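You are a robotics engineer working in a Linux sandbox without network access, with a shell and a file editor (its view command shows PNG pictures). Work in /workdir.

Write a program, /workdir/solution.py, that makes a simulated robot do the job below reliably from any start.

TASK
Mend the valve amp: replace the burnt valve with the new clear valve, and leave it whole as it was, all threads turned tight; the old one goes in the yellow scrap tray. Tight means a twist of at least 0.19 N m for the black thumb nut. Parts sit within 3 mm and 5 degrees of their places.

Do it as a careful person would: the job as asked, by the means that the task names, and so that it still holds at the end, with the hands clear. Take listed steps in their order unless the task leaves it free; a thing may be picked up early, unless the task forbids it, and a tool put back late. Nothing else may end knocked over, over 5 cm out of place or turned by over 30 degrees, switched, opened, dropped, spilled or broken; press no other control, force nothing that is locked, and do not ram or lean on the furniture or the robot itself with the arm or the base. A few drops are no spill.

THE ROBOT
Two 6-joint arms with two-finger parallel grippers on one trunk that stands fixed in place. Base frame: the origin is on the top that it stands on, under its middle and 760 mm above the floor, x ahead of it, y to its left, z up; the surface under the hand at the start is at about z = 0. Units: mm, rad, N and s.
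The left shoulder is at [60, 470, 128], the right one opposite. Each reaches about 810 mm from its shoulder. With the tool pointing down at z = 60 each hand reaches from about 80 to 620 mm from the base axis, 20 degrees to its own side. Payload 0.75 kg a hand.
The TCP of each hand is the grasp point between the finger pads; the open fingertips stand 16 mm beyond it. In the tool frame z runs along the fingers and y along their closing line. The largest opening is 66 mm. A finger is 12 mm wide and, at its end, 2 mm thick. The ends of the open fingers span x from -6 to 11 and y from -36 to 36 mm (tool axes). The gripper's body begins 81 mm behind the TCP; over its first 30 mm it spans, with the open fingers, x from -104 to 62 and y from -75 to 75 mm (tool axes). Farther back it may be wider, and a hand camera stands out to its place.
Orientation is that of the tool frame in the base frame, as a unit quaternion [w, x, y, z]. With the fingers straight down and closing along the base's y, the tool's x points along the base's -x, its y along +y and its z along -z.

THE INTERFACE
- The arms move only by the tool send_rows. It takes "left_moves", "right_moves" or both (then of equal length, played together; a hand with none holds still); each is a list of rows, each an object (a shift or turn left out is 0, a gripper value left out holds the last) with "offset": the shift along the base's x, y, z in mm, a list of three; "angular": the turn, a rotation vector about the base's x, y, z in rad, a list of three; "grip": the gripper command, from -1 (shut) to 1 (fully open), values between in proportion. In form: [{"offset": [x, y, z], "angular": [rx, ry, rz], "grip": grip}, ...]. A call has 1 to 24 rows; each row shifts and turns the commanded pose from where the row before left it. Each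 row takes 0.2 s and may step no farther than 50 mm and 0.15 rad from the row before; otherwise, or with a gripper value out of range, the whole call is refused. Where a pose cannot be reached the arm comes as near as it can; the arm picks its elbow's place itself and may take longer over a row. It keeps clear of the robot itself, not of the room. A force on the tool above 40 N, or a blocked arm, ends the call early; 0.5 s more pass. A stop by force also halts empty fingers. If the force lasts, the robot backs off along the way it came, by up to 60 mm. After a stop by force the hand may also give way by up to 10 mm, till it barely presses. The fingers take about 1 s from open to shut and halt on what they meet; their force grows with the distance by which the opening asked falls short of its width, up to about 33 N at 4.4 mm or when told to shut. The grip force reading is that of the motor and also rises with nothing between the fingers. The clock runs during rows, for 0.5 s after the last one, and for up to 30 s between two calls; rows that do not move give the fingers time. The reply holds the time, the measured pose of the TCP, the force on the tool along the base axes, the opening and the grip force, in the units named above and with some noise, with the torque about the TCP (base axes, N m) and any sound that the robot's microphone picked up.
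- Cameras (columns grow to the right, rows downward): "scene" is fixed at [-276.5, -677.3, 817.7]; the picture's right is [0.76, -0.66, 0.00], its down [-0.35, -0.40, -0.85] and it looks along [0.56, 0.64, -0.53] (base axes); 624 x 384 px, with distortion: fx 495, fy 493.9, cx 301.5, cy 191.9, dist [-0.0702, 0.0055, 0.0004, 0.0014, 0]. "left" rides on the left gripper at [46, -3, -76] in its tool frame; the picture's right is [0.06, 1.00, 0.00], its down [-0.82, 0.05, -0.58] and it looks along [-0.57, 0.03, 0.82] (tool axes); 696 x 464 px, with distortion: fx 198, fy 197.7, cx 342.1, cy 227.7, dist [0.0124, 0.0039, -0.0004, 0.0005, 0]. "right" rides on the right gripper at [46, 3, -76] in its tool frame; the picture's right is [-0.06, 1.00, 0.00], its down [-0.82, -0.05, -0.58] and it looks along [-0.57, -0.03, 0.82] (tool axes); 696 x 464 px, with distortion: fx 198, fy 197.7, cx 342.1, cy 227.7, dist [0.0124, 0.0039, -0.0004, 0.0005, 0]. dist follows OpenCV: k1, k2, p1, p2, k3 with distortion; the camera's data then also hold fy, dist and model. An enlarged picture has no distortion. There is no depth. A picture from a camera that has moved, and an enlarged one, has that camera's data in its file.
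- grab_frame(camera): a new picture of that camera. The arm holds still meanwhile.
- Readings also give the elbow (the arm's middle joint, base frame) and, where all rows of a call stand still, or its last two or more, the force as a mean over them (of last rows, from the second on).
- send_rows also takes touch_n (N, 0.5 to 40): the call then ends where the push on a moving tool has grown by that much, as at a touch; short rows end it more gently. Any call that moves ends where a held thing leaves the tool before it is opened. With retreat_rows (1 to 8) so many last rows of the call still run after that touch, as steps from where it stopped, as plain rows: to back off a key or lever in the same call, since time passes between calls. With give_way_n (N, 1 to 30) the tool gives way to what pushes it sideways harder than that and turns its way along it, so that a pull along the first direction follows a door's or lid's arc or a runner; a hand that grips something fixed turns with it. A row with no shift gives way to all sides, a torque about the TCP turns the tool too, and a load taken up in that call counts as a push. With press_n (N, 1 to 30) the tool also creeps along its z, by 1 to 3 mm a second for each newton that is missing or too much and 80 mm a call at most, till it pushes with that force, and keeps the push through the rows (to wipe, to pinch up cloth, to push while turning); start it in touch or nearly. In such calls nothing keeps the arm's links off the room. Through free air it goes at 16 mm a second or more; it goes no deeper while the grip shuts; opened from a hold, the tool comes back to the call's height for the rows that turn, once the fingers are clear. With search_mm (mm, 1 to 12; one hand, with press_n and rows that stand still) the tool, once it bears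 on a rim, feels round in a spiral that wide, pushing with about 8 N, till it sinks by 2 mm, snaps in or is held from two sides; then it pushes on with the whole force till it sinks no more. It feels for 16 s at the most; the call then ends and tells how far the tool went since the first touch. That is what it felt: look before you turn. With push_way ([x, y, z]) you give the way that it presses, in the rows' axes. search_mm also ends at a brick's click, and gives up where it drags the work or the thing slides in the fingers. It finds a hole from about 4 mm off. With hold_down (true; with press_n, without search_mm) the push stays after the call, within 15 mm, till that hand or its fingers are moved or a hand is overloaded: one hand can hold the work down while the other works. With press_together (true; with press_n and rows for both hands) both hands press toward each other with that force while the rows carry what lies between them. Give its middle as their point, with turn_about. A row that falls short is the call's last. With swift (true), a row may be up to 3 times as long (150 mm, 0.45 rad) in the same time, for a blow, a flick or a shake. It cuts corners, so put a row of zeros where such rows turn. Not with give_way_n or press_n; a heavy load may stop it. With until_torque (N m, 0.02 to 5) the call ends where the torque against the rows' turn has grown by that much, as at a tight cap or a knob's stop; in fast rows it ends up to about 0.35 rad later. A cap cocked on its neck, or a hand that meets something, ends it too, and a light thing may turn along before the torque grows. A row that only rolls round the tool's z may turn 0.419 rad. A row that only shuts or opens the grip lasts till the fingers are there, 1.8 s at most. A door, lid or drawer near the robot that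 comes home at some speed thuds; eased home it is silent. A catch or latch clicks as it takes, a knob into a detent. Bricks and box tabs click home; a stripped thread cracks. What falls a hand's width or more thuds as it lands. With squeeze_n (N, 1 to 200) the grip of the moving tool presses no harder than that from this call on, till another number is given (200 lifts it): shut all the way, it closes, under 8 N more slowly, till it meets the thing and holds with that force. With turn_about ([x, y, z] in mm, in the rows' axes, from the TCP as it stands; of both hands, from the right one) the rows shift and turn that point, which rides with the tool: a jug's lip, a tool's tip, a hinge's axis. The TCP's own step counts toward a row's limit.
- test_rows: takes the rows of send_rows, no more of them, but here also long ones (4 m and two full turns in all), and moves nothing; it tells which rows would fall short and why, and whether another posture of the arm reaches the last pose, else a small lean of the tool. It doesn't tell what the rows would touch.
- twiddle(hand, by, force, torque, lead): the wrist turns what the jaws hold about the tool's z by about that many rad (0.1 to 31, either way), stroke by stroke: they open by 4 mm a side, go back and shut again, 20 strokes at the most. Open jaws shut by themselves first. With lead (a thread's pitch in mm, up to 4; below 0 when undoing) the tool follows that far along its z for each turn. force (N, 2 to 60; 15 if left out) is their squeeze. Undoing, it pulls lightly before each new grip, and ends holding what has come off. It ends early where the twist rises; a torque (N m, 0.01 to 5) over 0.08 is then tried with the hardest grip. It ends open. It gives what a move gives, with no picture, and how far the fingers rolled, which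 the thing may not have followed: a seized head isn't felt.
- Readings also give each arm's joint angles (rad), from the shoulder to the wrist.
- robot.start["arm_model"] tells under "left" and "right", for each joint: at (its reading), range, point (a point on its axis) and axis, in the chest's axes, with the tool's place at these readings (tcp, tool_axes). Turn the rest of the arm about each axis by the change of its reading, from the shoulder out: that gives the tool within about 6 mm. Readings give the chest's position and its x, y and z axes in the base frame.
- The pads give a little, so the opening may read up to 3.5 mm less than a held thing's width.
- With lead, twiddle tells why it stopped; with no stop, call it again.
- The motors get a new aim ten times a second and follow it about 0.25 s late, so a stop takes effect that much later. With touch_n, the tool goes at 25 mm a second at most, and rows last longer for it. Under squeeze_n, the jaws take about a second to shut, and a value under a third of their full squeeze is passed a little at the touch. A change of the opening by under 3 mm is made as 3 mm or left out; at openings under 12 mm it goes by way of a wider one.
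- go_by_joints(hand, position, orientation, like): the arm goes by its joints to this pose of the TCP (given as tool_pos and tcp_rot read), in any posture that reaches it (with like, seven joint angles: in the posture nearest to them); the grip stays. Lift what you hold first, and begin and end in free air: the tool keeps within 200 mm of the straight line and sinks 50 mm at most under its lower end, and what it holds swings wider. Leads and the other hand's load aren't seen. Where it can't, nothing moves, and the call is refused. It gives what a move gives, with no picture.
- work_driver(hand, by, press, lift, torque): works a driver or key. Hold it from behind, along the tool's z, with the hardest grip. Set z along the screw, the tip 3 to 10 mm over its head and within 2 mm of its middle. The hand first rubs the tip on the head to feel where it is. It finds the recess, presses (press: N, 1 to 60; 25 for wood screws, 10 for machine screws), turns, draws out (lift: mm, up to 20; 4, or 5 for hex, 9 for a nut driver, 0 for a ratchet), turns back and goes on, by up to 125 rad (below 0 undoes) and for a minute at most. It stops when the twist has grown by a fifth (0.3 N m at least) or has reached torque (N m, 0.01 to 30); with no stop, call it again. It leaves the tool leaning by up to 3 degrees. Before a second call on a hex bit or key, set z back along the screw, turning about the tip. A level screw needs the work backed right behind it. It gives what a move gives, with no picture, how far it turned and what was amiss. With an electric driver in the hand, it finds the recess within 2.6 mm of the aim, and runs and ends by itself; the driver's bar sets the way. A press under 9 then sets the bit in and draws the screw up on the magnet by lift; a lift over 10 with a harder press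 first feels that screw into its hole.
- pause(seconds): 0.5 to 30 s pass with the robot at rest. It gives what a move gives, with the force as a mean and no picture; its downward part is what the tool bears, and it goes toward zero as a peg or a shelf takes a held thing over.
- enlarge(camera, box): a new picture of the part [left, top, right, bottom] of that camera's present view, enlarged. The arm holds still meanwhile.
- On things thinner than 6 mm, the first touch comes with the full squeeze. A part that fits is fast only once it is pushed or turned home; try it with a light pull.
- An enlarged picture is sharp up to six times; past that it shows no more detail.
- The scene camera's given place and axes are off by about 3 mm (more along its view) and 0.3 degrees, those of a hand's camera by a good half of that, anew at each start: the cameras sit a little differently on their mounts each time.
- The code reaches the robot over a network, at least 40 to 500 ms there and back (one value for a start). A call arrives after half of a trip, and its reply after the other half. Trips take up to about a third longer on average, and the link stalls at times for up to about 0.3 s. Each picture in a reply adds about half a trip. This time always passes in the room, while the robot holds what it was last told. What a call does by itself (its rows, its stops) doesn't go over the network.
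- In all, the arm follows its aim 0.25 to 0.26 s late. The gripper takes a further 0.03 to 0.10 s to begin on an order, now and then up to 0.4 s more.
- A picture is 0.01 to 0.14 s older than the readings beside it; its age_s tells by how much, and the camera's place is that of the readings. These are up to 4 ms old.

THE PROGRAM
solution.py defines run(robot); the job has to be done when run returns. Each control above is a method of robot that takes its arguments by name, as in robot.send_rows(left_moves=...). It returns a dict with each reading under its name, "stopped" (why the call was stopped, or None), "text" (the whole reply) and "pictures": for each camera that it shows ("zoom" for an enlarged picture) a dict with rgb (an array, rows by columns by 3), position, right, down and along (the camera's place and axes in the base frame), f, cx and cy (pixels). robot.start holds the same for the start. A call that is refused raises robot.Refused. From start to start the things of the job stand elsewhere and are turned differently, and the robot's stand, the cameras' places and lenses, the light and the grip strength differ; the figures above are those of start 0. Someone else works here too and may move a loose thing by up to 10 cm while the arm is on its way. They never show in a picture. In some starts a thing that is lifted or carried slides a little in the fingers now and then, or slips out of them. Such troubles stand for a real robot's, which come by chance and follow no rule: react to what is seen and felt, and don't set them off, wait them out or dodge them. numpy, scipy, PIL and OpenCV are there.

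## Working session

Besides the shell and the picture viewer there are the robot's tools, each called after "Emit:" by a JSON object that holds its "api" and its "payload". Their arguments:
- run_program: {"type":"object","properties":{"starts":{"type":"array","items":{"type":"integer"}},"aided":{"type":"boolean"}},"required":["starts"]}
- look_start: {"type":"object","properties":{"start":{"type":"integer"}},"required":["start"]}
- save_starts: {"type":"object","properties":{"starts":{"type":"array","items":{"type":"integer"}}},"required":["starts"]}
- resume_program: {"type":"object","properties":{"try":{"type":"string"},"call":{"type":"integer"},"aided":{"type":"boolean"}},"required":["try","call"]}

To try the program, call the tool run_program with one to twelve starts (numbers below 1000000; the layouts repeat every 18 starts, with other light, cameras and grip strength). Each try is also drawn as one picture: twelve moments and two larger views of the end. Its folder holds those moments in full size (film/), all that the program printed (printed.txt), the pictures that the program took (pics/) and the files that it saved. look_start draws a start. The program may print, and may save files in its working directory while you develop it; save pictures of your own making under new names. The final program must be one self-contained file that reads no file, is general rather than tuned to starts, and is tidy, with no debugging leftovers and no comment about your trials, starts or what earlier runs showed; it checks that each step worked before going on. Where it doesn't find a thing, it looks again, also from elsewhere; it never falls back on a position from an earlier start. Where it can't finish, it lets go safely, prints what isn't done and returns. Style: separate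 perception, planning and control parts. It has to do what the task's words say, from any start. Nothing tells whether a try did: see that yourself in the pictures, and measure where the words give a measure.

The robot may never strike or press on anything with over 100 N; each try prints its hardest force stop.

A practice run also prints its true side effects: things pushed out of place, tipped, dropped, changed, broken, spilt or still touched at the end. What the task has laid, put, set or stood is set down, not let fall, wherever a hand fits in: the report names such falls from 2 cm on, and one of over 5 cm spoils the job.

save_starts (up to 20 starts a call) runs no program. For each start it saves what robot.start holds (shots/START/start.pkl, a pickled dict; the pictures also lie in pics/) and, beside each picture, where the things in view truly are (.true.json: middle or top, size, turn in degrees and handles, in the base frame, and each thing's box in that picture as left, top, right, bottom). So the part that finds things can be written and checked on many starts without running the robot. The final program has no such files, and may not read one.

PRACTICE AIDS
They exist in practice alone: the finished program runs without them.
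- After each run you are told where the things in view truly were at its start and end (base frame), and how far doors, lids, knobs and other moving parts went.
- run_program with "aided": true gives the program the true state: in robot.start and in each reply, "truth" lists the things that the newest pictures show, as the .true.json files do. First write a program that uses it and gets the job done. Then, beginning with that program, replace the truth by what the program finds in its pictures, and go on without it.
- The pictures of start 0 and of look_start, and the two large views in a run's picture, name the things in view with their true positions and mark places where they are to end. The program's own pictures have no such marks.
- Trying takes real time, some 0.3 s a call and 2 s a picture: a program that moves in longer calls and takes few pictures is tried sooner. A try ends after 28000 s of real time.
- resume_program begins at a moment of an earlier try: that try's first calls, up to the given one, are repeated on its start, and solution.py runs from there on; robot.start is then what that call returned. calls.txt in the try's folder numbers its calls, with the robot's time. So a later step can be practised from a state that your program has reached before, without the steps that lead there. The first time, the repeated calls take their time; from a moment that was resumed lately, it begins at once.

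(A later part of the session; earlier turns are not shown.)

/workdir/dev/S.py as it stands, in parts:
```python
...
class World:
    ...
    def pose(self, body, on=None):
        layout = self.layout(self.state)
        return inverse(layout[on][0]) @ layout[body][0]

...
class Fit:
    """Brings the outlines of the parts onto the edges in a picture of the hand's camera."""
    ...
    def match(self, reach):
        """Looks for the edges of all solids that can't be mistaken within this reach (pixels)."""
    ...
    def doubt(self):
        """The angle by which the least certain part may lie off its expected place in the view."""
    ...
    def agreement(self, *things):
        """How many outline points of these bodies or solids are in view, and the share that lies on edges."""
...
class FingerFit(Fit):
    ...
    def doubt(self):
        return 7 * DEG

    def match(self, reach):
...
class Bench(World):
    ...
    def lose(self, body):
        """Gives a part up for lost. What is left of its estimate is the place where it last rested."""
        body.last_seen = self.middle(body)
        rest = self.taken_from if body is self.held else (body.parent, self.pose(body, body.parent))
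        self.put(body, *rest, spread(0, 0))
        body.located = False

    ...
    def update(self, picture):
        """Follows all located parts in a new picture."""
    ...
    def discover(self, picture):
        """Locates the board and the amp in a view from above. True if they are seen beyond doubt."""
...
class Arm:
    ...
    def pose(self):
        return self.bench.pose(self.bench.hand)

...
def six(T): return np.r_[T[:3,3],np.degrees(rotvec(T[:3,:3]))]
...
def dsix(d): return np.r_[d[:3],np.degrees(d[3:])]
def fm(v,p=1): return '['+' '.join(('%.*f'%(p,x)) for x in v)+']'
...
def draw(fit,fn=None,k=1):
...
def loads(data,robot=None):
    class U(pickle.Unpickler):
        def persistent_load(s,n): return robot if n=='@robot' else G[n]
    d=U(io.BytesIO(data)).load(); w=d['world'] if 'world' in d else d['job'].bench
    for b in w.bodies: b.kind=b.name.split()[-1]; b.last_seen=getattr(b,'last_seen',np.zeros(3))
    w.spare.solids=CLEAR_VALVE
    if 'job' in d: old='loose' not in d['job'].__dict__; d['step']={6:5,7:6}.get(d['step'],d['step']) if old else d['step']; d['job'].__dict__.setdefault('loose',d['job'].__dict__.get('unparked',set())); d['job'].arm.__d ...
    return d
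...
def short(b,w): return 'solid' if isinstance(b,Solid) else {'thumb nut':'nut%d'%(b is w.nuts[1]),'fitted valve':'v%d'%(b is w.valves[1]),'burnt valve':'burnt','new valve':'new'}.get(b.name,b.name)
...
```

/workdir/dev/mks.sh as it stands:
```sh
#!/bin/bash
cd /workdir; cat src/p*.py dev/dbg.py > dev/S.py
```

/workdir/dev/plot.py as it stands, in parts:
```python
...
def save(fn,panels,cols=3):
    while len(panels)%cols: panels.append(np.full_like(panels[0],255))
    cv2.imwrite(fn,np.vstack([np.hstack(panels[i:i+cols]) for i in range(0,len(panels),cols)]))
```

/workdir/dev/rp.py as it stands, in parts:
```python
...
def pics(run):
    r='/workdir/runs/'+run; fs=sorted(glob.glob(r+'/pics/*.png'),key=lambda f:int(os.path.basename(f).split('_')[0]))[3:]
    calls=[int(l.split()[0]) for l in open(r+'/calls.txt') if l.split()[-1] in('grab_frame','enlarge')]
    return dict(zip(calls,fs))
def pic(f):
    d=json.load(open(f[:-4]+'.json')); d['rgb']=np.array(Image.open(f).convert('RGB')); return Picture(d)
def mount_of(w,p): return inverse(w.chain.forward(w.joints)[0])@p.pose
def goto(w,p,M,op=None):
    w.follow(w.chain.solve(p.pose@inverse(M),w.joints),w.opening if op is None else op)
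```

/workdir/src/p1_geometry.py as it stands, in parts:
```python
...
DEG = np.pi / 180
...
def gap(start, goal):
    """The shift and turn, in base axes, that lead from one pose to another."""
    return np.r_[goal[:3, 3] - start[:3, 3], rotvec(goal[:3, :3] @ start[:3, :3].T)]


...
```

```bash
cd /workdir && cat src/p2_parts.py src/p5_control.py; cat dev/mk.sh; cat dev/rp.py; cat dev/t52.py dev/tz.py
```

```text
# ======================================================================================
# The parts: their shapes, each in its own frame with z up
# ======================================================================================

class Solid:
    """A convex piece of a part, or a flat marking on it.

    The cue says how its outline stands out in a picture (None: it only hides other things);
    clear is how far from that outline, in mm, no other edge can be taken for it.
    Only an opaque solid hides what lies behind it. A marking shows only to the side that it is facing.
    """

    def __init__(self, points, cue=None, clear=0.0, opaque=True, facing=UP):
        self.points, self.cue, self.clear, self.opaque = np.array(points, float), cue, clear, opaque
        self.planes, self.skin, self.facing = None, self.points, facing
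        if np.ptp(self.points[:, 2]) > 0:
            hull = ConvexHull(self.points)
            self.planes = np.unique(hull.equations.round(5), axis=0)
            steps = np.ceil(np.ptp(self.points, axis=0).max() / 5)
            mixes = [(a, b, steps - a - b) for a in np.arange(steps + 1) for b in np.arange(steps + 1 - a)]
            skin = (np.array(mixes) / steps @ self.points[hull.simplices]).reshape(-1, 3)
            self.skin = skin[np.unique(np.round(skin / 5), axis=0, return_index=True)[1]]


def box(half_x, half_y, heights, at=(0, 0), radius=0.0):
    """The corners of a box whose upright edges may be rounded."""
    angles = np.radians([a + b for a in (0, 90, 180, 270) for b in (1, 30, 60, 89)])
    ways = np.column_stack([np.cos(angles), np.sin(angles)])
    rim = at + np.sign(ways) * (half_x - radius, half_y - radius) + radius * ways
    return [(x, y, z) for x, y in np.unique(rim, axis=0) for z in heights]


def soft_box(half_x, half_y, heights, at, radius):
    """The corners of a box whose upright and upper edges are rounded."""
    points = box(half_x, half_y, heights[:1], at, radius)
    for angle in np.radians([0, 30, 60, 90]):
        inset = radius * (1 - np.cos(angle))
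        points += box(half_x - inset, half_y - inset, [heights[1] - radius * (1 - np.sin(angle))], at, radius - inset)
    return points


def lathe(profile, at=(0, 0)):
    angles = np.arange(32) * np.pi / 16
    return [(at[0] + r * np.cos(a), at[1] + r * np.sin(a), z) for r, z in profile for a in angles]


def cylinder(radius, heights, at=(0, 0)):
    return lathe([(radius, z) for z in heights], at)


MAT_HALF = (95.4, 295.1)
MAT_HEIGHT = 11.0
BLOCK_AT = (-44.8, -185.0)
BLOCK_HEIGHT = 14.1
CHASSIS_HALF = (69.95, 114.75)
CHASSIS_HEIGHT = 50.3
STUDS = ((-25.0, -92.0), (-25.0, 92.0))
STUD_HEIGHT = 153.0
SOCKETS = ((-25.0, -36.0), (-25.0, 36.0))
SOCKET_HEIGHT = 62.5
GUARD_AT = (-25.0, 0.0)
GUARD_HALF = (23.9, 105.85)
GUARD_HEIGHT = 141.0
GUARD_PLATE = 2.2
GUARD_DEPTH = 13.0
FLANGES = ((-22.55, 0.0), (22.55, 0.0))
FLANGE_HALF = (1.35, 70.0)
SLOTS = range(-7, 8)
SLOT_HALF = (15.92, 1.94)
SLOT_PITCH = 9.0
NUT_RADIUS = 12.25
NUT_HEIGHT = 12.0
THREAD_LENGTH = 6.0
THREAD_PITCH = 1.0
VALVE_RADIUS = 15.8
GLASS_RADIUS = 14.45
VALVE_HEIGHT = 68.0
SOOT_HEIGHT = 42.0
PIN_LENGTH = 11.5
CONTACT_LENGTH = 8.5
VALVE_MIDDLE = (VALVE_HEIGHT - PIN_LENGTH) / 2
TRAY_HALF = (50.0, 55.0)
TRAY_FLOOR = 4.0
TRAY_HEIGHT = 22.0
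FINGER_REACH = 15.7

# The straight edges of a finger as the hand's camera sees them, in the tool frame with the hand shut.
FINGER_EDGES = np.array([[(18.1, 22.5, -32.2), (8.8, 4.0, 12.75)],
                         [(5.0, 0.0, FINGER_REACH), (0.5, 0.0, FINGER_REACH)],
                         [(-3.3, 0.55, 10.55), (-25.3, 6.6, -50.5)]])

BOARD = [Solid(box(*MAT_HALF, [0]), "blue", 60),
         Solid(box(23.9, 23.9, [0, BLOCK_HEIGHT], BLOCK_AT), "warm", 15)]
AMP = [Solid(soft_box(*CHASSIS_HALF, [7.7, CHASSIS_HEIGHT], (0, 0), 3), "red", 60),
       Solid(box(7, 100, [14, 34], (-77, 0))),
       *(Solid(box(20.5, 31.6, [CHASSIS_HEIGHT, 95.1], (43, y), 1), "dark", 4) for y in (-55, 55)),
       *(Solid(soft_box(25, 21.7, [CHASSIS_HEIGHT, 101], (43, y), 6)) for y in (-55, 55)),
       *(Solid(cylinder(17.1, [CHASSIS_HEIGHT, SOCKET_HEIGHT], at)) for at in SOCKETS),
       *(Solid(cylinder(17.1, [SOCKET_HEIGHT], at), "light", 4) for at in SOCKETS),
       *(Solid(cylinder(4.6, [SOCKET_HEIGHT], at), "dark", 2.5) for at in SOCKETS),
       *(Solid(cylinder(5.4, [CHASSIS_HEIGHT, GUARD_HEIGHT - 3], at), "any", 3) for at in STUDS),
       *(Solid(cylinder(3, [GUARD_HEIGHT - 3, STUD_HEIGHT - 1.5], at)) for at in STUDS),
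       *(Solid(cylinder(2.05, [STUD_HEIGHT], at), "light", 1.5) for at in STUDS)]
GUARD_HOLES = [Solid(cylinder(3.7, [-GUARD_PLATE], (0, y)), "dark", 5, facing=-UP) for _, y in STUDS]
GUARD = [Solid(box(*GUARD_HALF, [-GUARD_PLATE, 0]), "any", 8),
         *(Solid(box(*FLANGE_HALF, [-GUARD_DEPTH, -GUARD_PLATE], at)) for at in FLANGES),
         *(Solid(box(*SLOT_HALF, [0], (0, SLOT_PITCH * slot)), "dark", 2.5) for slot in SLOTS),
         *(Solid(box(*FLANGE_HALF, [0.5 - GUARD_DEPTH], at), "any", 3, facing=-UP) for at in FLANGES),
         *GUARD_HOLES]
NUT = [Solid(cylinder(NUT_RADIUS, [0, NUT_HEIGHT]), "any", 6),
       Solid(cylinder(NUT_RADIUS, [NUT_HEIGHT]), "any", 3),
       Solid(cylinder(3.2, [NUT_HEIGHT]), "dark", 3)]
BULB = [(13, 15), (GLASS_RADIUS, 17.5), (GLASS_RADIUS, 56), (12.5, 63), (3, VALVE_HEIGHT)]
VALVE = [Solid(cylinder(VALVE_RADIUS, [0, 15]), "dark", 4),
         Solid(lathe(BULB), "any", 4)]
CLEAR_VALVE = [VALVE[0],
               Solid(lathe(BULB), "any", 3, opaque=False),
               Solid(lathe([(12, 51), *BULB[2:]])),
               Solid(cylinder(8.8, [23.5, 50.5]), "any", 1.5)]
TRAY = [Solid(box(*TRAY_HALF, [0, TRAY_FLOOR])),
        *(Solid(box(2, TRAY_HALF[1], [0, TRAY_HEIGHT], (side * (TRAY_HALF[0] - 2), 0))) for side in (-1, 1)),
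        *(Solid(box(TRAY_HALF[0], 2, [0, TRAY_HEIGHT], (0, side * (TRAY_HALF[1] - 2)))) for side in (-1, 1))]


# ======================================================================================
# Control
# ======================================================================================

class Friction:
    """Learns how far each joint comes to rest off its order: its sag, plus its play in the way that it last went."""

    PLAY = np.array([4.5, 11.0, 9.0, 2.5, 2.5, 3.0]) * 1e-3
    SCATTER = np.array([2.0, 3.0, 3.0, 1.5, 1.5, 1.5]) * 1e-3
    CHANGE = np.array([0.005, 0.04, 0.03, 0.005, 0.02, 0.005])
    BOUNDS = (-0.035, 0.0), (0.025, 0.02)

    def __init__(self):
        self.state = np.column_stack([np.zeros(6), self.PLAY])
        self.cov = np.array([np.diag([0.015, 0.3 * play]) ** 2 for play in self.PLAY])

    def lag(self, way):
        return self.state[:, 0] + way * self.state[:, 1]

    def explains(self, lag, way):
        return lag is not None and abs(lag - self.lag(way)).max() < 0.08

    def learn(self, lag, way, distance):
        for joint, (state, cov) in enumerate(zip(self.state, self.cov)):
            cov += np.diag([7e-4 + self.CHANGE[joint] * distance, self.PLAY[joint] * (0.02 + 0.2 * distance)]) ** 2
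            if way[joint]:
                row = np.array([1, way[joint]])
                gain = cov @ row / (row @ cov @ row + self.SCATTER[joint] ** 2)
                state[:] = np.clip(state + gain * (lag[joint] - row @ state), *self.BOUNDS)
                cov -= np.outer(gain, row @ cov)


class Arm:
    """Moves one hand to true poses, by way of the bench's estimate of the reading errors.

    The big joints stick and slip, so the last millimetres are made sideways by the wrist alone,
    and up and down by the shoulder alone.
    """

    SHOULDER, WRIST = [1], [3, 4, 5]
    STIFFNESS = np.array([120, 250, 260, np.inf, np.inf, np.inf])
    WRIST_RANGE = 2.85
    CONTACT = 18.0

    def __init__(self, robot, side):
        self.robot, self.side, self.chain = robot, side, Chain(robot.start, side)
        self.command = self.read_pose(robot.start)
        self.whole = Picture(robot.start["pictures"][side])
        self.bench = Bench(self.chain, inverse(self.command) @ self.whole.pose)
        self.friction, self.trim, self.shut = Friction(), np.zeros(6), False
        self.take(robot.start)
        self.bench.calibrate(self.whole)

    def read_pose(self, reply):
        return quaternion_frame(reply[self.side + "_tcp_rot"], reply[self.side + "_tool_pos"])

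    def take(self, reply):
        rough = np.array(reply[self.side + "_joint angles"])[self.chain.live]
        joints = self.chain.solve(self.read_pose(reply), rough)
        self.reply, self.opening = reply, reply[self.side + "_opening"]
        self.bench.follow(rough if joints is None else joints, self.opening)

    @property
    def joints(self):
        return self.bench.joints

    @property
    def pose(self):
        return self.bench.pose(self.bench.hand)

    @property
    def twist(self):
        """The torque against a roll that tightens, friction included."""
        return -self.command[:3, 2] @ self.reply[self.side + "_torque"]

    @property
    def push(self):
        return self.reply[self.side + "_wrist_force"][2]

    def heard(self, sound):
        return sound in str(self.reply.get("heard", ""))

    def call(self, control, **arguments):
        try:
            return getattr(self.robot, control)(**arguments)
        except self.robot.Refused as refusal:
            raise Trouble(f"the robot refused a call ({refusal})") from refusal

    def sync(self):
        """Orders the present pose outright, so that the order is known exactly. Needs free air."""
        pose, posture = self.chain.forward(self.joints)[0], list(self.reply[self.side + "_joint angles"])
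        self.take(self.call("go_by_joints", hand=self.side, position=pose[:3, 3].tolist(),
                            orientation=quaternion_of(pose).tolist(), like=posture))
        self.command = pose

    def lag(self):
        orders = self.chain.solve(self.command, self.joints)
        return None if orders is None else orders - self.joints

    def rows_to(self, orders, least=1):
        rows, last = [], self.command
        for joints in orders:
            pose = self.chain.forward(joints)[0]
            step, last = gap(last, pose), pose
            count = int(np.ceil(max(norm(step[:3]) / 48, norm(step[3:]) / 0.145, least)))
            rows += [{"offset": (step[:3] / count).tolist(), "angular": (step[3:] / count).tolist()}] * count
        return rows

    def send(self, rows, **options):
        """Plays the rows; True if they ran to their end."""
        for first in range(0, len(rows), 24):
            batch = rows[first:first + 24]
            self.take(self.call("send_rows", **{self.side + "_moves": batch}, **options))
            if self.reply["stopped"]:
                self.command = self.read_pose(self.reply)
                return False
            for row in batch:
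                self.command = moved(self.command, np.r_[row.get("offset", (0, 0, 0)), row.get("angular", (0, 0, 0))])
        return True

    def drive(self, path, free=True):
        """Goes through these joint readings. A free move must meet nothing; its miss teaches the joints' friction."""
        before, anchor, way, orders = self.joints, self.joints, np.zeros(6), []
        for joints in path:
            if not self.chain.allows(joints):
                raise Trouble("a pose is out of the arm's reach")
            going = abs(joints - anchor) > 8e-4
            way, anchor = np.where(going, np.sign(joints - anchor), way), np.where(going, joints, anchor)
            orders.append(joints + self.friction.lag(way))
        self.trim = np.zeros(6)
        arrived = self.send(self.rows_to(orders, 2 / len(orders)))
        if free:
            if not arrived or self.push > self.CONTACT or not self.friction.explains(self.lag(), way):
                raise Trouble("the hand was held up on its way")
            self.friction.learn(self.lag(), way, norm((self.joints - before)[:3]))

    def joints_for(self, pose, near=None):
        joints = self.bench.joints_for(pose, self.joints if near is None else near)
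        if joints is None:
            raise Trouble("a pose is out of the arm's reach")
        return joints

    def follow(self, poses, free=True):
        path = [self.joints]
        for pose in poses:
            path.append(self.joints_for(pose, path[-1]))
        self.drive(path[1:], free)

    def glide(self, goal, step, free=True):
        """Goes straight to the goal, by this many mm a row."""
        start = self.pose
        way = gap(start, goal)
        count = int(np.ceil(max(norm(way[:3]) / step, norm(way[3:]) / 0.1, 1)))
        self.follow([moved(start, way * k / count) for k in range(1, count + 1)], free)

    def fine_steps(self, goal, tip):
        """The turns of shoulder and of wrist that bring a tool point to its place, and how far each moves it."""
        pose, twists = self.chain.forward(self.joints)
        twists[:3] += np.cross(twists[3:].T, apply(pose, tip)).T
        task, used = twists[[0, 1, 2, 5]] * np.c_[[1, 1, 1, 60]], self.SHOULDER + self.WRIST
        step = np.zeros(6)
        step[used] = np.linalg.solve(task[:, used], task @ (self.joints_for(goal) - self.joints))
        shoulder = step * np.isin(range(6), self.SHOULDER)
        return shoulder, norm(task @ shoulder), step - shoulder, norm(task @ (step - shoulder))

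    def settle(self, goal, tolerance, tip=(0, 0, 0), above=0.0):
        """Brings a tool point to its place at the goal, or so far above it that the shoulder alone takes it there."""
        shoulder, _, _, _ = self.fine_steps(goal, tip)
        lift = self.fine_steps(raised(goal, above), tip)[0] - shoulder
        for _ in range(3):
            shoulder, _, wrist, _ = self.fine_steps(goal, tip)
            rest = self.joints_for(goal) - self.joints - shoulder - wrist
            if norm(rest[[0, 2]]) < 0.009:
                break
            self.drive([self.joints + shoulder + wrist + rest + lift])
        for _ in range(5):
            shoulder, _, wrist, beside = self.fine_steps(goal, tip)
            high = abs(self.pose[2, 3] - goal[2, 3] - above) > 1 + above / 5
            if beside < tolerance and not high:
                break
            self.drive([self.joints + wrist + high * (shoulder + lift)])

    def sink(self, depth):
        """Lowers the hand slowly by the shoulder alone."""
        shoulder = self.fine_steps(raised(self.pose, -depth), (0, 0, 0))[0]
        shares = np.linspace(0, 1, 2 + int(depth / 1.5))[1:]
        self.drive([self.joints + shoulder * share for share in shares], free=False)

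    def feel_in(self):
        """Feels round with the held part, which bears on a rim, till it sinks. The order is not known afterwards."""
        self.send([{}], press_n=6, search_mm=3)

    def bear(self, line, force):
        """Pushes down with this force (pulls up with a negative one) while keeping to the line of a pose."""
        joints = self.joints_for(raised(line, self.pose[2, 3] - line[2, 3]))
        self.trim = (self.trim + 0.8 * (joints - self.joints)) if force else np.zeros(6)
        give = self.chain.torques(joints, -force * UP) / self.STIFFNESS
        return self.send(self.rows_to([joints + self.friction.lag(0) + self.trim + give], 2))

    def relax(self):
        """Takes all push off the hand where it is."""
        return self.bear(self.pose, 0)

    def rise(self, height, **options):
        """Shifts straight up, or down, by plain rows, which need no exact knowledge of the order."""
        count = int(np.ceil(abs(height) / 10))
        return self.send([{"offset": [0.0, 0.0, float(height / count)]}] * count, **options) if count else True

    def roll(self, angle, step=0.41, **options):
        """Rolls about the tool's axis, positive to tighten."""
        count = int(np.ceil(abs(angle) / step))
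        return self.send([{"angular": (self.command[:3, 2] * angle / count).tolist()}] * count, **options)

    def roll_to(self, wrist, **options):
        return abs(self.joints[5] - wrist) < 0.02 or self.roll(self.joints[5] - wrist, **options)

    def grip(self, opening, **options):
        self.shut = opening == 0
        return self.send([{"grip": float(np.clip(opening / 33 - 1, -1, 1))}], **options)

    def picture(self):
        self.whole = Picture(self.call("grab_frame", camera=self.side)["pictures"][self.side])
        return self.whole

    def close_up(self, point, zoom=3.0):
        """An enlarged picture round a point of the view, of which a whole picture has just been taken."""
        half = self.whole.size / zoom / 2
        pixel = self.whole.project(apply(inverse(self.bench.pose(self.bench.camera)), point))
        centre = np.clip(pixel, half, self.whole.size - half)
        box = [int(v) for v in (*(centre - half), *(centre + half))]
        picture = Picture(self.call("enlarge", camera=self.side, box=box)["pictures"]["zoom"])
        picture.lens = frame(self.whole.pose[:3, :3].T @ picture.pose[:3, :3])
        return picture
#!/bin/bash
# mk.sh [-c checkpoint.pkl] [-s last step] [-x experiment]
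cd /workdir
cat src/p*.py dev/dbg.py > dev/S.py; cp dev/S.py solution.py
while getopts c:s:x:d: o; do case $o in
c) python - "$OPTARG" >> solution.py <<'P'
import sys,base64,zlib
print("CK=zlib.decompress(base64.b64decode('%s'))"%base64.b64encode(zlib.compress(open(sys.argv[1],'rb').read())).decode())
P
;;
s) echo "STOP_AFTER=$OPTARG" >> solution.py;;
d) echo "DROPS=$OPTARG" >> solution.py;;
x) cat dev/$OPTARG.py >> solution.py;;
esac; done
python -m py_compile solution.py
import sys; sys.path.insert(0,'/workdir/dev')
from S import *
import glob,os,json
def pics(run):
    r='/workdir/runs/'+run; fs=sorted(glob.glob(r+'/pics/*.png'),key=lambda f:int(os.path.basename(f).split('_')[0]))[3:]
    calls=[int(l.split()[0]) for l in open(r+'/calls.txt') if l.split()[-1] in('grab_frame','enlarge')]
    return dict(zip(calls,fs))
def pic(f):
    d=json.load(open(f[:-4]+'.json')); d['rgb']=np.array(Image.open(f).convert('RGB')); return Picture(d)
def mount_of(w,p): return inverse(w.chain.forward(w.joints)[0])@p.pose
def goto(w,p,M,op=None):
    w.follow(w.chain.solve(p.pose@inverse(M),w.joints),w.opening if op is None else op)
from rp import *
out=[]
for f in sorted(glob.glob('/workdir/runs/%s/L*d.pkl'%sys.argv[1])):
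    w,p=load_look(f[:-4]); print(f[-9:], 'mats',[fm(six(m)) for m in w.mats(p)])
    w.calibrate(p)
    parts=w.untouched(); turns=[upright((0,0,0),y) for y in(0,np.pi)]; im=p.rgb.astype(np.uint8)
    for mat in w.mats(p)[:1]:
        amp=w.find_amp(p,mat)
        if amp is None: print('no amp'); continue
        print(' amp',fm(six(amp)))
        guesses=[[(w.board,None,mat@a,spread(30,2,0.1,4)),(w.amp,w.board,inverse(mat@a)@amp@b,spread(12,0.1,0.03,3)),*parts] for a in turns for b in turns]
        fit=w.choose(p,guesses,w.bodies); fit.accept()
        print(' ',' '.join('%s:%d/%.2f'%(short(b,w),*fit.agreement(b)) for b in w.parts),fm(six(w.pose(w.board))),fm(six(w.pose(w.amp,w.board))),fm(np.degrees(w.state[:6])))
        im=draw(fit)
    out.append(im)
while len(out)%3: out.append(out[0]*0)
Image.fromarray(np.vstack([np.hstack(out[i:i+3]) for i in range(0,len(out),3)])).save('/workdir/v/n.png')
from rp import *
run=sys.argv[1]; a,b=int(sys.argv[2]),int(sys.argv[3])
P=pics(run)
M=None
calls={int(l.split()[0]):l.split()[-1] for l in open('/workdir/runs/'+run+'/calls.txt') if l.split()[0].isdigit()}
R=np.array([[0.06,1,0],[-0.82,0.05,-0.58],[-0.57,0.03,0.82]]).T
u,_,vt=np.linalg.svd(R); M=frame(u@vt,(46,-3,-76))
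for n,f in P.items():
    if a<=n<=b and calls[n]=='grab_frame':
        p=pic(f); T=p.pose@inverse(M)
        print(n,T[:3,3].round(1),round(tilt_of(T@np.diag([1,-1,-1,1]))/DEG,1),round(yaw_of(T)/DEG,1))
```

```bash
cd /workdir/dev && cat dbg.py; ls ../runs/096_start266 ../runs/097_start266 | head -60; cat ../runs/096_start266/printed.txt; python tz.py 096_start266 0 200; cat mp.py; ls
```

```text
# ---------------------------------------------------------------- development only
import pickle, base64, zlib, time, io, traceback
from PIL import Image
np.set_printoptions(precision=2,suppress=True,linewidth=170)
class Log:
    f=None; n=0; truth=None; job=None; save=True
def log(*a):
    if Log.f is None: Log.f=open('log.txt','w')
    print(*a,file=Log.f,flush=True)
def six(T): return np.r_[T[:3,3],np.degrees(rotvec(T[:3,:3]))]
def tsix(T): return np.r_[T[:3,3],np.degrees(rotvec(T[:3,:3]@pointing_down((0,0,0),yaw_of(T))[:3,:3].T))[:2],np.degrees(yaw_of(T))]
def dsix(d): return np.r_[d[:3],np.degrees(d[3:])]
def fm(v,p=1): return '['+' '.join(('%.*f'%(p,x)) for x in v)+']'
class Spy:
    def __init__(s,robot,first=0): s.r=robot; s.start=robot.start; s.Refused=robot.Refused; Log.n=first; Log.truth=robot.start.get('truth')
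    def __getattr__(s,name):
        f=getattr(s.r,name)
        def call(**k):
            r=f(**k); Log.n+=1
            if r.get('truth'): Log.truth=r['truth']
            if name not in('grab_frame','enlarge'):
                side='right' if 'right_moves' in k or k.get('hand')=='right' else 'left'
                rows=k.get(side+'_moves'); a=name
                if rows:
                    a='%dr %s %.2f'%(len(rows),fm(np.sum([w.get('offset',[0,0,0]) for w in rows],0)),np.sum([w.get('angular',[0,0,0]) for w in rows],0)[2])
                    if 'grip' in rows[0]: a+=' g%.0f'%((rows[0]['grip']+1)*33)
                    a+=''.join(' %s=%s'%(x,y) for x,y in k.items() if not x.endswith('_moves'))
                log('#%d'%Log.n,a,'t',r.get('t'),'p',fm(r[side+'_tool_pos']),'J6 %.3f'%r[side+'_joint angles'][6],'F',fm(r[side+'_wrist_force']),'T',fm(r[side+'_torque'],2),'op',r.get(side+'_opening'),r.get(side+'_grip_force'),
                    ('STOP '+r['stopped'][:110]) if r['stopped'] else '',{x:y for x,y in r.items() if x not in KNOWN and not x.startswith(('left_','right_','left joints','right joints','stopped'))} or '')
            return r
        return call
KNOWN={'stops so far','stopped','text','t','chest position','chest axes','pictures','truth','taken'}
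def draw(fit,fn=None,k=1):
    im=np.clip(fit.picture.rgb,0,255).astype(np.uint8)
    if k!=1: im=cv2.resize(im,None,fx=k,fy=k,interpolation=cv2.INTER_CUBIC)
    lay=fit.world.layout(fit.state)
    for e in fit.edges:
        err,_,noise=fit.misfit(e,lay); uv=e.pixels+err[:,None]*e.normals
        for a,g in zip(uv,e.found&(abs(err)<2*noise)):
            x,y=np.round((a+.5)*k-.5).astype(int); im[max(y,0):y+2,max(x,0):x+2]=(0,255,0) if g else (255,0,255)
    if fn: Image.fromarray(im).save(fn)
    return im
G=globals()
class Pk(pickle.Pickler):
    def persistent_id(s,o):
        if isinstance(o,Spy): return '@robot'
        if isinstance(o,type) and G.get(o.__name__) is o and o.__module__==Body.__module__: return o.__name__
        for n in('BOARD','AMP','GUARD','NUT','VALVE','CLEAR_VALVE','TRAY'):
            if o is G[n]: return n
def dumps(o):
    b=io.BytesIO(); Pk(b).dump(o); return b.getvalue()
def loads(data,robot=None):
    class U(pickle.Unpickler):
        def persistent_load(s,n): return robot if n=='@robot' else G[n]
    d=U(io.BytesIO(data)).load(); w=d['world'] if 'world' in d else d['job'].bench
    for b in w.bodies: b.kind=b.name.split()[-1]; b.last_seen=getattr(b,'last_seen',np.zeros(3))
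    w.spare.solids=CLEAR_VALVE
    if 'job' in d: old='loose' not in d['job'].__dict__; d['step']={6:5,7:6}.get(d['step'],d['step']) if old else d['step']; d['job'].__dict__.setdefault('loose',d['job'].__dict__.get('unparked',set())); d['job'].arm.__dict__.setdefault('shut',False)
    return d
def save_look(world,pic,tag=''):
    if not Log.save: return
    name='L%03d%s'%(Log.n,tag)
    Image.fromarray(pic.rgb.astype(np.uint8)).save(name+'.png',compress_level=1)
    open(name+'.pkl','wb').write(dumps(dict(world=world,truth=Log.truth,pic={k:v for k,v in pic.__dict__.items() if k!='rgb'})))
def load_look(name):
    d=loads(open(name+'.pkl','rb').read()); p=Picture.__new__(Picture); p.__dict__.update(d['pic']); p.rgb=np.array(Image.open(name+'.png').convert('RGB'),np.float32); p.truth=d['truth']
    return d['world'],p
def checkpoint(job,step):
    a=job.arm; r,w=a.reply,getattr(a,'whole',None); a.reply={k:v for k,v in r.items() if k!='pictures'}; a.whole=None
    open('ck%03d.pkl'%Log.n,'wb').write(dumps(dict(job=job,n=Log.n,step=step))); a.reply,a.whole=r,w
def short(b,w): return 'solid' if isinstance(b,Solid) else {'thumb nut':'nut%d'%(b is w.nuts[1]),'fitted valve':'v%d'%(b is w.valves[1]),'burnt valve':'burnt','new valve':'new'}.get(b.name,b.name)
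def truth(*names):
    for t in (Log.truth or []):
        if any(n in t['name'] for n in names): log('   T',t['name'],t.get('centre',t.get('top')),t.get('yaw'),t.get('tilt'))
def instrument():
    def after(cls,name,report,before=None):
        f=getattr(cls,name)
        def g(s,*a,**k):
            m=before(s,*a) if before else None
            r=f(s,*a,**k); report(s,m,r,*a); return r
        setattr(cls,name,g)
    def pre(w,pic,*a):
        save_look(w,pic); return w.pose(w.hand,w.amp)
    def post(w,h0,fit,pic):
        held=[b for b in w.parts if b.parent is w.hand]
        log('#%d look'%Log.n,' '.join('%s:%d/%.2f'%(short(b,w),*fit.agreement(b)) for b in w.parts if fit.agreement(b)[0]>7),'| hand',fm(tsix(w.pose(w.hand,w.amp))),'corr',fm(dsix(gap(h0,w.pose(w.hand,w.amp)))),
            *(('| held',fm(six(w.pose(held[0],w.amp))),'grip',fm(tsix(w.pose(w.hand,held[0])))) if held else ()))
        if held:
            p=w.pose(held[0])[:3,3]; c=[t for t in (Log.truth or []) if held[0].name.split()[-1] in t['name'] and 'centre' in t and 'amp' not in t['name']]
            if c: t=min(c,key=lambda t: norm(np.array(t['centre'][:2])-p[:2])); log('   T',t['name'],t['centre'],t['yaw'],t['tilt'])
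    after(Bench,'update',post,pre)
    after(Bench,'discover',lambda w,m,r,p: log('   discover',r,fm(six(w.pose(w.board))),fm(six(w.pose(w.amp,w.board))),fm(np.degrees(w.state[:6]))),lambda w,p: save_look(w,p,'d'))
    after(Bench,'calibrate',lambda w,m,r,p: log('   calibrate',fm(six(w.pose(w.camera,w.hand)),2)))
    after(Bench,'find_tray',lambda w,m,r,p: log('   tray',r,fm(six(w.pose(w.tray,w.board)))))
    after(Bench,'gloss',lambda w,m,r,p,v: log('   gloss',short(v,w),r),lambda w,p,v: save_look(w,p,'g'))
    after(Bench,'tray_floor',lambda w,m,r,p: log('   tray_floor',r),lambda w,p: save_look(w,p,'t'))
    after(Bench,'patches',lambda w,m,r,b,p: log('   patches',short(b,w),[fm((w.pose(w.board)@x)[:3,3],0) for x in r]),lambda w,b,p: save_look(w,p,'s'))
    after(Bench,'confirm',lambda w,m,r,pl,p,sh: r and (log('   confirm',r,fm(six(w.pose(pl[0][0]))),'mid',fm(w.middle(pl[0][0]))),truth(pl[0][0].name.split()[-1])),lambda w,pl,p,sh: save_look(w,p,'c'))
    after(Fit,'shows',lambda f,m,r,b,*a: r or b is f.world.held or log('   not shown',short(b,f.world),'%d/%.2f'%f.agreement(b)))
    after(Arm,'settle',lambda a,m,r,goal,tol,tip=(0,0,0),*k: log('   settled',fm(dsix(gap(a.pose,goal))),'beside %.2f'%a.fine_steps(goal,tip)[3],'sag',fm(a.friction.state[:,0]*1e3,0),'play',fm(a.friction.state[:,1]*1e3,0)))
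    after(Arm,'send',lambda a,m,r,*k: a.lag() is None or log('      lag',fm(a.lag()*1e3,0)))
    ex=Friction.explains
    def explains(f,lag,way):
        if lag is None or abs(lag-f.lag(way)).max()>0.03: log('   ODD',None if lag is None else fm((lag-f.lag(way))*1e3,0))
        return ex(f,lag,way)
    Friction.explains=explains
    after(Arm,'bear',lambda a,m,r,line,force: log('   bear',force,fm(dsix(gap(a.pose,line)))))
    after(Bench,'offset',lambda w,m,r,b,seat: log('   offset',short(b,w),'%.1f %.1f %.1f'%(r[0],r[1],r[2]/DEG)))
    for n in('travel','reach','lift','release','park','insert','regrip','retreat','survey','spot','lay','let_go','stand_up','shove','tip_flat','turn_over'):
        for cls in(Worker,Job):
            if n in cls.__dict__: after(cls,n,lambda *a: None,lambda *a,n=n: log('-',n))
    after(Job,'turn_nut',lambda j,m,r,*a: log('   turned %.3f twist %.2f'%(r,j.arm.twist)))
    go=Worker.go
    def dropping(s,*corners):
        b=s.bench.held
        if b and Log.step in DROPS and len(corners)>1:
            kind,amount=DROPS.pop(Log.step); arm=s.arm; log('** TEST',kind,amount)
            if kind=='drop': arm.glide(raised(arm.pose,amount),10)
            if kind=='mid': go(s,*corners[:-2],moved(s.planner.over(arm.pose),gap(s.planner.over(arm.pose),s.planner.over(corners[-1]))*amount))
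            arm.grip(arm.opening+14); arm.call('pause',seconds=1.5); arm.grip(0); s.check_hold()
        return go(s,*corners)
    Worker.go=dropping
    steps=Job.steps
    def numbered(job):
        Log.job=job
        def wrap_step(i,name,f):
            def g():
                log('== STEP',i,name,'call',Log.n); checkpoint(job,i); Log.step=i
                if i>STOP_AFTER: raise SystemError('stop')
                try: f()
                except Trouble as e: log('!! TROUBLE',type(e).__name__,e); raise
            return g
        return [(n,wrap_step(i,n,f)) for i,(n,f) in enumerate(steps(job))][Log.first:]
    Job.steps=numbered
Log.first=0; Log.step=-1; DROPS={}; STOP_AFTER=99; CK=None; EXPERIMENT=None
plain_run=run
def run(robot):
    instrument(); t0=time.process_time()
    if CK:
        spy=Spy(robot); d=loads(CK,spy); Log.n=d['n']; Log.first=d['step']; job=d['job']
        if 'left_tool_pos' in robot.start: job.arm.reply=robot.start
        Job.__new__=lambda cls,r: job; Job.__init__=lambda s,r: None
    else: spy=Spy(robot)
    try:
        if EXPERIMENT: EXPERIMENT(job if CK else Job(spy))
        else: plain_run(spy)
    except SystemError: pass
    except Exception: log(traceback.format_exc()); print(traceback.format_exc()[-600:])
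    log('cpu',time.process_time()-t0)
../runs/096_start266:
calls.txt
film
film.png
pics
printed.txt
solution.py

../runs/097_start266:
L004d.pkl
L004d.png
L006d.pkl
L006d.png
L008d.pkl
L008d.png
L010d.pkl
L010d.png
L012d.pkl
L012d.png
L013.pkl
L013.png
L018.pkl
L018.png
L019.pkl
L019.png
L022.pkl
L022.png
L026.pkl
L026.png
L035.pkl
L035.png
L041.pkl
L041.png
L047.pkl
L047.png
L055.pkl
L055.png
L063.pkl
L063.png
L069.pkl
L069.png
L077.pkl
L077.png
L081.pkl
L081.png
L087.pkl
L087.png
L088.pkl
L088.png
calls.txt
ck000.pkl
ck013.pkl
ck088.pkl
film
film.png
log.txt
pics
printed.txt
solution.py
Trouble: the thumb nut is not where it should be.
Trouble: the thumb nut is not where it should be.
Trouble: the thumb nut is not where it should be.
Trouble: the thumb nut is not where it should be.
Trouble: the thumb nut is not where it should be.
Not done: take off the first thumb nut; take off the second thumb nut; take off the guard; tell which valve is burnt; pull and scrap the burnt valve; plug in the new valve; gather what has fallen; put the guard back; screw the first thumb nut tight; screw the second thumb nut tight; take the hand away.
4 [247.  152.8 322.1] 1.6 -0.2
6 [236.8 172.6 330.7] 0.2 -2.7
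8 [247.4 224.4 333.3] 0.6 0.2
10 [237.4 165.1 328.1] 0.6 -6.1
12 [218.   82.5 328.1] 4.8 -0.1
13 [218.   82.5 328.1] 4.8 -0.1
18 [241.3  64.3 207.1] 1.7 -64.3
22 [243.2  63.6 174. ] 0.8 -64.5
26 [244.   61.7 174.2] 1.2 131.2
33 [243.9  61.8 175.1] 1.3 131.9
39 [243.9  61.1 175.9] 1.2 131.6
45 [244.6  60.8 176.6] 0.9 131.7
52 [243.2  60.6 177.5] 1.1 131.4
58 [244.1  61.  178.3] 1.1 131.5
64 [244.2  61.2 178.8] 1.1 131.2
71 [244.3  61.4 214.3] 1.4 95.8
75 [229.  423.   68.1] 1.1 -24.0
81 [237.8 424.5  69.5] 0.9 -24.3
83 [237.7 424.5  69.6] 0.9 -24.3
91 [259.9 158.3 328.7] 1.6 -4.5
92 [259.9 158.3 328.7] 1.6 -4.5
97 [253.6 428.3  65.1] 2.1 -15.4
99 [253.6 428.3  65.1] 2.1 -15.4
105 [256.4 154.4 330.4] 1.8 -4.8
106 [256.3 154.5 330.5] 1.8 -4.8
110 [254.1 424.9  64.6] 1.3 -16.0
112 [254.1 424.9  64.6] 1.3 -16.0
118 [253.4 158.6 332.5] 1.6 -5.3
119 [253.4 158.6 332.5] 1.6 -5.3
123 [256.1 425.6  66.6] 1.2 -16.3
125 [256.1 425.6  66.6] 1.2 -16.3
133 [256.6 160.5 331.7] 2.0 -4.5
134 [256.6 160.5 331.7] 2.0 -4.5
138 [257.4 424.3  65.3] 0.9 -16.4
140 [257.4 424.3  65.3] 0.9 -16.4
from rp import *
# mp.py run size calls... : montage of the program's own pictures
P=pics(sys.argv[1]); a,b=int(sys.argv[2]),int(sys.argv[3]); out=[]
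step=int(sys.argv[4]) if len(sys.argv)>4 else 1
for n in [k for k in P if a<=k<=b][::step][:12]:
    im=cv2.resize(np.array(Image.open(P[n]).convert('RGB')),(464,310),interpolation=cv2.INTER_AREA); cv2.putText(im,str(n),(2,14),0,0.5,(255,255,0)); out.append(im)
while len(out)%4: out.append(np.zeros((310,464,3),np.uint8))
Image.fromarray(np.vstack([np.hstack(out[i:i+4]) for i in range(0,len(out),4)])).save('/workdir/v/n.png')
S.py
dbg.py
e1.py
ed.py
l2.sh
l3.sh
lg.sh
lint.py
mk.sh
mks.sh
mont.py
mp.py
pc.py
plot.py
rp.py
shares.py
show_c.py
slides.py
t1.py
t10.py
t11.py
t12.py
t13.py
t14.py
t15.py
t16.py
t17.py
t18.py
t19.py
t2.py
t20.py
t21.py
t22.py
t23.py
t24.py
t25.py
t26.py
t27.py
t28.py
t29.py
t3.py
t30.py
t31.py
t32.py
t33.py
t34.py
t35.py
t36.py
t37.py
t38.py
t39.py
t4.py
t40.py
t41.py
t42.py
t43.py
t44.py
t45.py
t46.py
t47.py
t48.py
t49.py
t5.py
t50.py
t51.py
t52.py
t6.py
t7.py
t8.py
t9.py
t_b.py
t_bn.py
t_nd.py
t_rc.py
t_rv.py
t_sh.py
t_vb.py
t_vc.py
t_vd.py
t_vg.py
t_vm.py
t_y.py
tries.py
tslides.py
tz.py
v.py
vcases.pkl
vres.pkl
x1.py
x2.py
x3.py
x4.py
x5.py
x6.py
x7.py
```

```bash
cd /workdir/dev && cat ../src/p1_geometry.py | sed -n 95,166p; ls ../runs/096_start266/pics | head -8; ls ../shots | head -30; cat > rr.py <<'E'
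from rp import *
import pickle
def replay_start(run,dev='097_start266/ck000.pkl'):
    """bench as at the start of a clean run (chain from a dev run of the same start)"""
    d=loads(open('/workdir/runs/'+dev,'rb').read()); w=d['job'].bench
    return w
E
cat > t53.py <<'E'
from rr import *
run='096_start266'; P=pics(run); w=replay_start(run)
f0=[f for f in glob.glob('/workdir/runs/'+run+'/pics/*left*.png')]; f0.sort(); p0=pic(f0[0]); M=mount_of(w,p0); print(f0[0],fm(six(M)))
out=[]
def rep(n,fit,h0=None):
    print(n,' '.join('%s:%d/%.2f'%(short(b,w),*fit.agreement(b)) for b in w.parts if fit.agreement(b)[0]>7),'board',fm(six(w.pose(w.board))),'J',fm(np.degrees(w.state[:6])),'hand',fm(dsix(w.state[w.hand.slot])),'cam',fm(dsix(w.state[w.camera.slot])), 'corr',None if h0 is None else fm(dsix(gap(h0,w.pose(w.hand,w.board)))))
for n in (4,6,8,10,12):
    p=pic(P[n]); goto(w,p,M,66); r=w.discover(p); print(n,r)
    if r: break
for n in (13,18,22,26,33,39,45,52,58,64,71,75,81,83,91,92,97,99,105,106,110):
    p=pic(P[n]); goto(w,p,M,{13:66,71:23,75:23,91:66,92:66,105:66,106:66}.get(n,40 if n<25 or n>75 else 50))
    if n==71: w.lose(w.nuts[0])
    h0=w.pose(w.hand,w.board)
    print('   doubt %.1f'%(Fit(w,p).doubt()/DEG))
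    if n in(91,105): print(n,'discover',w.discover(p)); fit=Fit(w,p); fit.match(2)
    else: fit=w.update(p)
    rep(n,fit,h0)
    if n in(13,71,75,81,91,97): out.append(draw(fit))
Image.fromarray(np.vstack([np.hstack(out[i:i+3]) for i in range(0,len(out),3)])).save('/workdir/v/n.png')
E
bash mks.sh; python t53.py
```

```text
def tilt_of(pose):
    return np.arccos(min(abs(pose[2, 2]), 1.0))


def raised(pose, height):
    return shift(z=height) @ pose


def heading_way(yaw):
    return np.array([np.cos(yaw), np.sin(yaw), 0.0])


def spread(sideways, height, tilt=0.0, yaw=0.0):
    """The standard deviations of a pose, given in mm and degrees."""
    return np.array([sideways, sideways, height, tilt * DEG, tilt * DEG, yaw * DEG])


def wrap(angle, period=2 * np.pi):
    return (angle + period / 2) % period - period / 2


def pointing_down(point, yaw, lean=0.0):
    """A tool pose with the camera behind the fingers, which lean forward along the heading."""
    return frame(rot((0, 0, yaw)) @ rot((0, np.pi - lean, 0)), point)


class Chain:
    """The kinematics of one arm, from the robot's own description of it."""

    def __init__(self, start, side):
        model = start["arm_model"][side]
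        chest = axes_frame(start["chest axes"], start["chest position"])
        self.live = [i for i, axis in enumerate(model["axis"]) if norm(axis) > 0.5]
        self.zero = np.array(model["at"])[self.live]
        self.limits = np.array(model["range"])[self.live]
        self.points = apply(chest, np.array(model["point"])[self.live])
        axes = np.array(model["axis"])[self.live] @ chest[:3, :3].T
        self.axes = axes / norm(axes, axis=1, keepdims=True)
        self.tool = chest @ axes_frame(model["tool_axes"], model["tcp"])
        self.shoulder = self.points[1]

    def forward(self, joints):
        """The tool's pose, and each joint's twist about the base's origin as a column."""
        pose, axes, points = np.eye(4), [], []
        for axis, point, angle in zip(self.axes, self.points, joints - self.zero):
            axes.append(pose[:3, :3] @ axis)
            points.append(apply(pose, point))
            turn = rot(axis * angle)
            pose = pose @ frame(turn, point - turn @ point)
        return pose @ self.tool, np.hstack([np.cross(points, axes), axes]).T

    def solve(self, goal, joints):
        """The joint angles next to the given ones that reach the goal, or None."""
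        for _ in range(25):
            pose, twists = self.forward(joints)
            error = gap(pose, goal)
            if norm(error[:3]) < 0.01 and norm(error[3:]) < 5e-5:
                return joints
            twists[:3] += np.cross(twists[3:].T, pose[:3, 3]).T
            step = np.linalg.lstsq(twists, error, rcond=None)[0]
            joints = joints + step * min(1.0, 0.4 / norm(step))
        return None

    def torques(self, joints, force):
        """The joint torques (N m) with which the tool exerts this force."""
        pose, twists = self.forward(joints)
        return (twists[:3].T + np.cross(twists[3:].T, pose[:3, 3])) @ force / 1000

    def allows(self, joints, margin=0.05):
        return joints is not None and bool(np.all((joints > self.limits[:, 0] + margin)
                                                  & (joints < self.limits[:, 1] - margin)))
000_left.json
000_left.png
000_right.json
000_right.png
000_scene.json
000_scene.png
005_left.json
005_left.png
0
1
10
11
12
13
14
15
16
17
2
20
21
211
212
213
214
215
216
217
218
219
22
220
221
222
23
24
25
26
/workdir/runs/096_start266/pics/000_left.png [47.6 -3.0 -76.4 -28.0 -26.4 83.6]
4 False
6 False
8 False
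10 False
12 True
   doubt 1.2
13 board:86/0.78 amp:75/0.89 guard:214/0.88 nut0:35/0.17 nut1:34/0.50 board [275.5 148.9 11.3 0.0 -0.0 176.5] J [-0.1 0.2 0.1 0.2 -1.5 0.9] hand [0.0 0.0 0.0 0.1 -0.0 -0.0] cam [-0.5 0.4 5.9 -0.1 0.2 0.1] corr [0.1 -0.2 0.1 0.0 0.0 0.0]
   doubt 2.0
18 board:38/0.53 amp:62/0.95 guard:175/0.95 nut0:59/0.61 board [275.8 149.3 11.3 0.0 -0.0 176.7] J [-0.1 0.1 0.2 0.1 -1.7 1.3] hand [0.0 -0.1 -0.1 -0.1 -0.1 -0.1] cam [-0.5 0.4 5.9 -0.1 0.2 0.1] corr [0.8 0.2 0.0 0.1 0.3 0.2]
   doubt 1.3
22 board:37/0.65 amp:60/0.95 guard:177/0.97 nut0:76/0.74 board [276.1 149.3 11.3 0.0 -0.0 176.7] J [-0.1 0.1 0.2 0.1 -1.7 1.2] hand [-0.0 -0.1 -0.3 -0.1 -0.1 -0.2] cam [-0.5 0.4 5.9 -0.1 0.2 0.1] corr [0.2 0.2 0.3 0.1 0.1 0.1]
   doubt 1.5
26 board:34/0.91 amp:116/0.86 guard:128/0.92 nut0:77/0.77 board [276.1 149.2 11.4 0.0 -0.0 176.6] J [-0.1 0.2 0.1 0.1 -1.6 1.2] hand [0.3 -0.1 0.0 0.1 -0.0 -0.1] cam [-0.5 0.4 5.9 -0.1 0.2 0.1] corr [-0.5 0.2 -0.0 -0.1 0.0 0.1]
   doubt 1.2
33 board:34/0.94 amp:116/0.86 guard:123/0.93 nut0:76/0.74 board [276.0 149.3 11.4 0.0 -0.0 176.7] J [-0.1 0.2 0.1 0.0 -1.6 1.3] hand [0.4 -0.1 0.2 0.1 -0.0 -0.1] cam [-0.5 0.4 5.9 -0.1 0.2 0.1] corr [-0.2 0.2 -0.2 -0.0 0.0 0.0]
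   doubt 1.2
39 board:34/0.94 amp:116/0.88 guard:121/0.91 nut0:76/0.75 board [276.0 149.2 11.4 0.0 -0.0 176.7] J [-0.1 0.2 0.1 0.0 -1.6 1.3] hand [0.4 -0.1 0.2 0.1 -0.1 -0.1] cam [-0.5 0.4 5.9 -0.1 0.2 0.1] corr [-0.1 -0.2 -0.1 -0.1 -0.0 -0.0]
   doubt 1.2
45 board:34/0.94 amp:112/0.88 guard:122/0.97 nut0:73/0.32 board [275.9 149.1 11.4 0.0 -0.0 176.7] J [-0.1 0.2 0.1 0.0 -1.6 1.3] hand [0.4 -0.1 0.2 0.1 -0.1 -0.1] cam [-0.5 0.4 5.9 -0.1 0.2 0.1] corr [0.1 -0.1 -0.0 -0.0 -0.0 -0.0]
   doubt 1.2
52 board:34/0.94 amp:114/0.82 guard:115/0.92 nut0:73/0.25 board [275.7 148.9 11.4 0.0 -0.0 176.8] J [-0.1 0.2 0.1 0.0 -1.6 1.4] hand [0.4 -0.1 0.3 0.1 -0.1 -0.1] cam [-0.5 0.4 5.9 -0.1 0.2 0.1] corr [-0.0 -0.1 -0.0 -0.0 -0.0 0.0]
   doubt 1.2
58 board:34/0.94 amp:114/0.82 guard:120/0.93 nut0:73/0.16 board [275.4 148.9 11.4 0.0 -0.0 177.0] J [-0.1 0.2 0.1 0.0 -1.6 1.6] hand [0.4 -0.1 0.3 0.1 -0.1 -0.1] cam [-0.5 0.4 5.9 -0.1 0.2 0.1] corr [0.0 -0.0 -0.0 0.0 -0.0 -0.0]
   doubt 1.2
64 board:34/0.94 amp:115/0.75 guard:124/0.94 nut0:73/0.11 board [275.4 148.7 11.4 0.0 -0.0 177.0] J [-0.0 0.2 0.1 0.0 -1.6 1.6] hand [0.4 -0.1 0.3 0.1 -0.1 -0.0] cam [-0.5 0.4 5.9 -0.1 0.2 0.1] corr [0.0 -0.1 0.0 0.0 -0.0 -0.0]
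   doubt 1.2
71 board:52/0.96 amp:94/0.53 guard:184/0.83 nut1:26/0.50 board [275.0 149.0 11.4 0.0 -0.0 177.1] J [-0.0 0.2 0.1 0.1 -1.6 1.8] hand [0.4 -0.1 -0.1 -0.0 0.0 -0.1] cam [-0.5 0.4 5.9 -0.1 0.2 0.1] corr [-0.2 0.4 0.2 0.1 -0.1 0.1]
   doubt 5.8
75 board:63/0.13 board [275.0 149.1 11.4 0.0 -0.0 177.1] J [-0.0 0.2 0.1 0.1 -1.6 1.7] hand [-0.0 -0.0 0.0 0.0 -0.0 -0.0] cam [-0.5 0.4 5.9 -0.1 0.2 0.1] corr [0.3 0.1 -0.1 0.0 0.0 0.0]
   doubt 4.8
81 board:83/0.12 new:28/0.11 board [273.8 149.9 11.4 0.0 -0.0 177.6] J [-0.0 0.1 0.3 0.1 -1.6 2.3] hand [-0.0 -0.1 0.0 0.0 -0.0 -0.1] cam [-0.5 0.4 5.9 -0.1 0.2 0.1] corr [-3.0 0.3 -0.4 0.1 -0.0 0.1]
   doubt 1.5
83 board:83/0.12 new:27/0.11 board [273.9 149.8 11.4 0.0 -0.0 177.6] J [-0.0 0.1 0.3 0.1 -1.6 2.3] hand [-0.0 -0.1 0.0 0.0 -0.0 -0.1] cam [-0.5 0.4 5.9 -0.1 0.2 0.1] corr [0.2 -0.0 0.1 0.0 0.0 0.0]
   doubt 1.3
91 discover True
91 board:93/0.74 amp:98/0.81 guard:210/0.72 nut1:34/0.29 new:19/0.00 board [272.6 150.6 10.5 0.0 0.0 178.0] J [0.0 -0.1 0.7 0.0 -1.9 2.6] hand [-0.6 -0.3 -0.5 -0.0 -0.3 0.2] cam [-0.5 0.4 6.0 -0.1 0.2 0.1] corr [-1.6 0.9 0.5 -0.1 0.3 -0.2]
   doubt 1.2
92 board:93/0.74 amp:98/0.81 guard:210/0.71 nut1:34/0.38 new:19/0.00 board [272.6 150.7 10.3 0.0 0.0 178.0] J [0.0 -0.1 0.7 0.0 -1.9 2.7] hand [-0.6 -0.4 -0.6 -0.0 -0.3 0.2] cam [-0.5 0.4 6.0 -0.1 0.2 0.1] corr [-0.1 0.2 0.1 -0.0 -0.0 0.0]
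   doubt 1.8
97 board:77/0.36 board [272.6 150.5 10.2 0.0 0.0 177.9] J [0.0 -0.0 0.7 0.1 -1.9 2.7] hand [-0.0 -0.1 -0.1 0.1 -0.0 -0.3] cam [-0.5 0.4 6.0 -0.1 0.2 0.1] corr [0.2 0.1 0.2 0.2 0.0 0.4]
   doubt 1.6
99 board:77/0.38 board [272.6 150.3 10.2 0.0 0.0 177.9] J [0.0 -0.0 0.6 0.1 -1.9 2.6] hand [-0.0 -0.1 -0.2 0.2 -0.0 -0.3] cam [-0.5 0.4 6.0 -0.1 0.2 0.1] corr [0.1 -0.1 0.2 0.1 -0.0 0.1]
   doubt 1.2
105 discover True
105 board:85/0.79 amp:99/0.80 guard:210/0.74 nut1:34/0.38 new:19/0.00 board [272.4 150.5 9.9 0.0 0.0 178.0] J [0.0 -0.0 0.7 0.1 -1.9 2.7] hand [-0.3 -0.1 -0.3 -0.1 -0.3 0.2] cam [-0.5 0.3 6.0 -0.1 0.2 0.1] corr [-0.5 0.3 0.4 -0.1 0.3 -0.2]
   doubt 1.2
106 board:85/0.79 amp:99/0.79 guard:210/0.74 nut1:34/0.47 new:19/0.00 board [272.4 150.6 9.8 0.0 0.0 178.0] J [0.0 -0.0 0.7 0.1 -1.9 2.7] hand [-0.4 -0.2 -0.4 -0.1 -0.3 0.2] cam [-0.5 0.3 6.0 -0.1 0.2 0.1] corr [-0.1 0.2 0.1 -0.0 -0.0 -0.0]
   doubt 1.7
110 board:80/0.36 board [272.4 150.4 9.7 0.0 0.0 177.9] J [0.0 0.0 0.7 0.1 -1.9 2.7] hand [-0.0 -0.1 -0.1 0.1 -0.0 -0.3] cam [-0.5 0.3 6.0 -0.1 0.2 0.1] corr [0.1 0.1 0.2 0.1 0.0 0.3]
```

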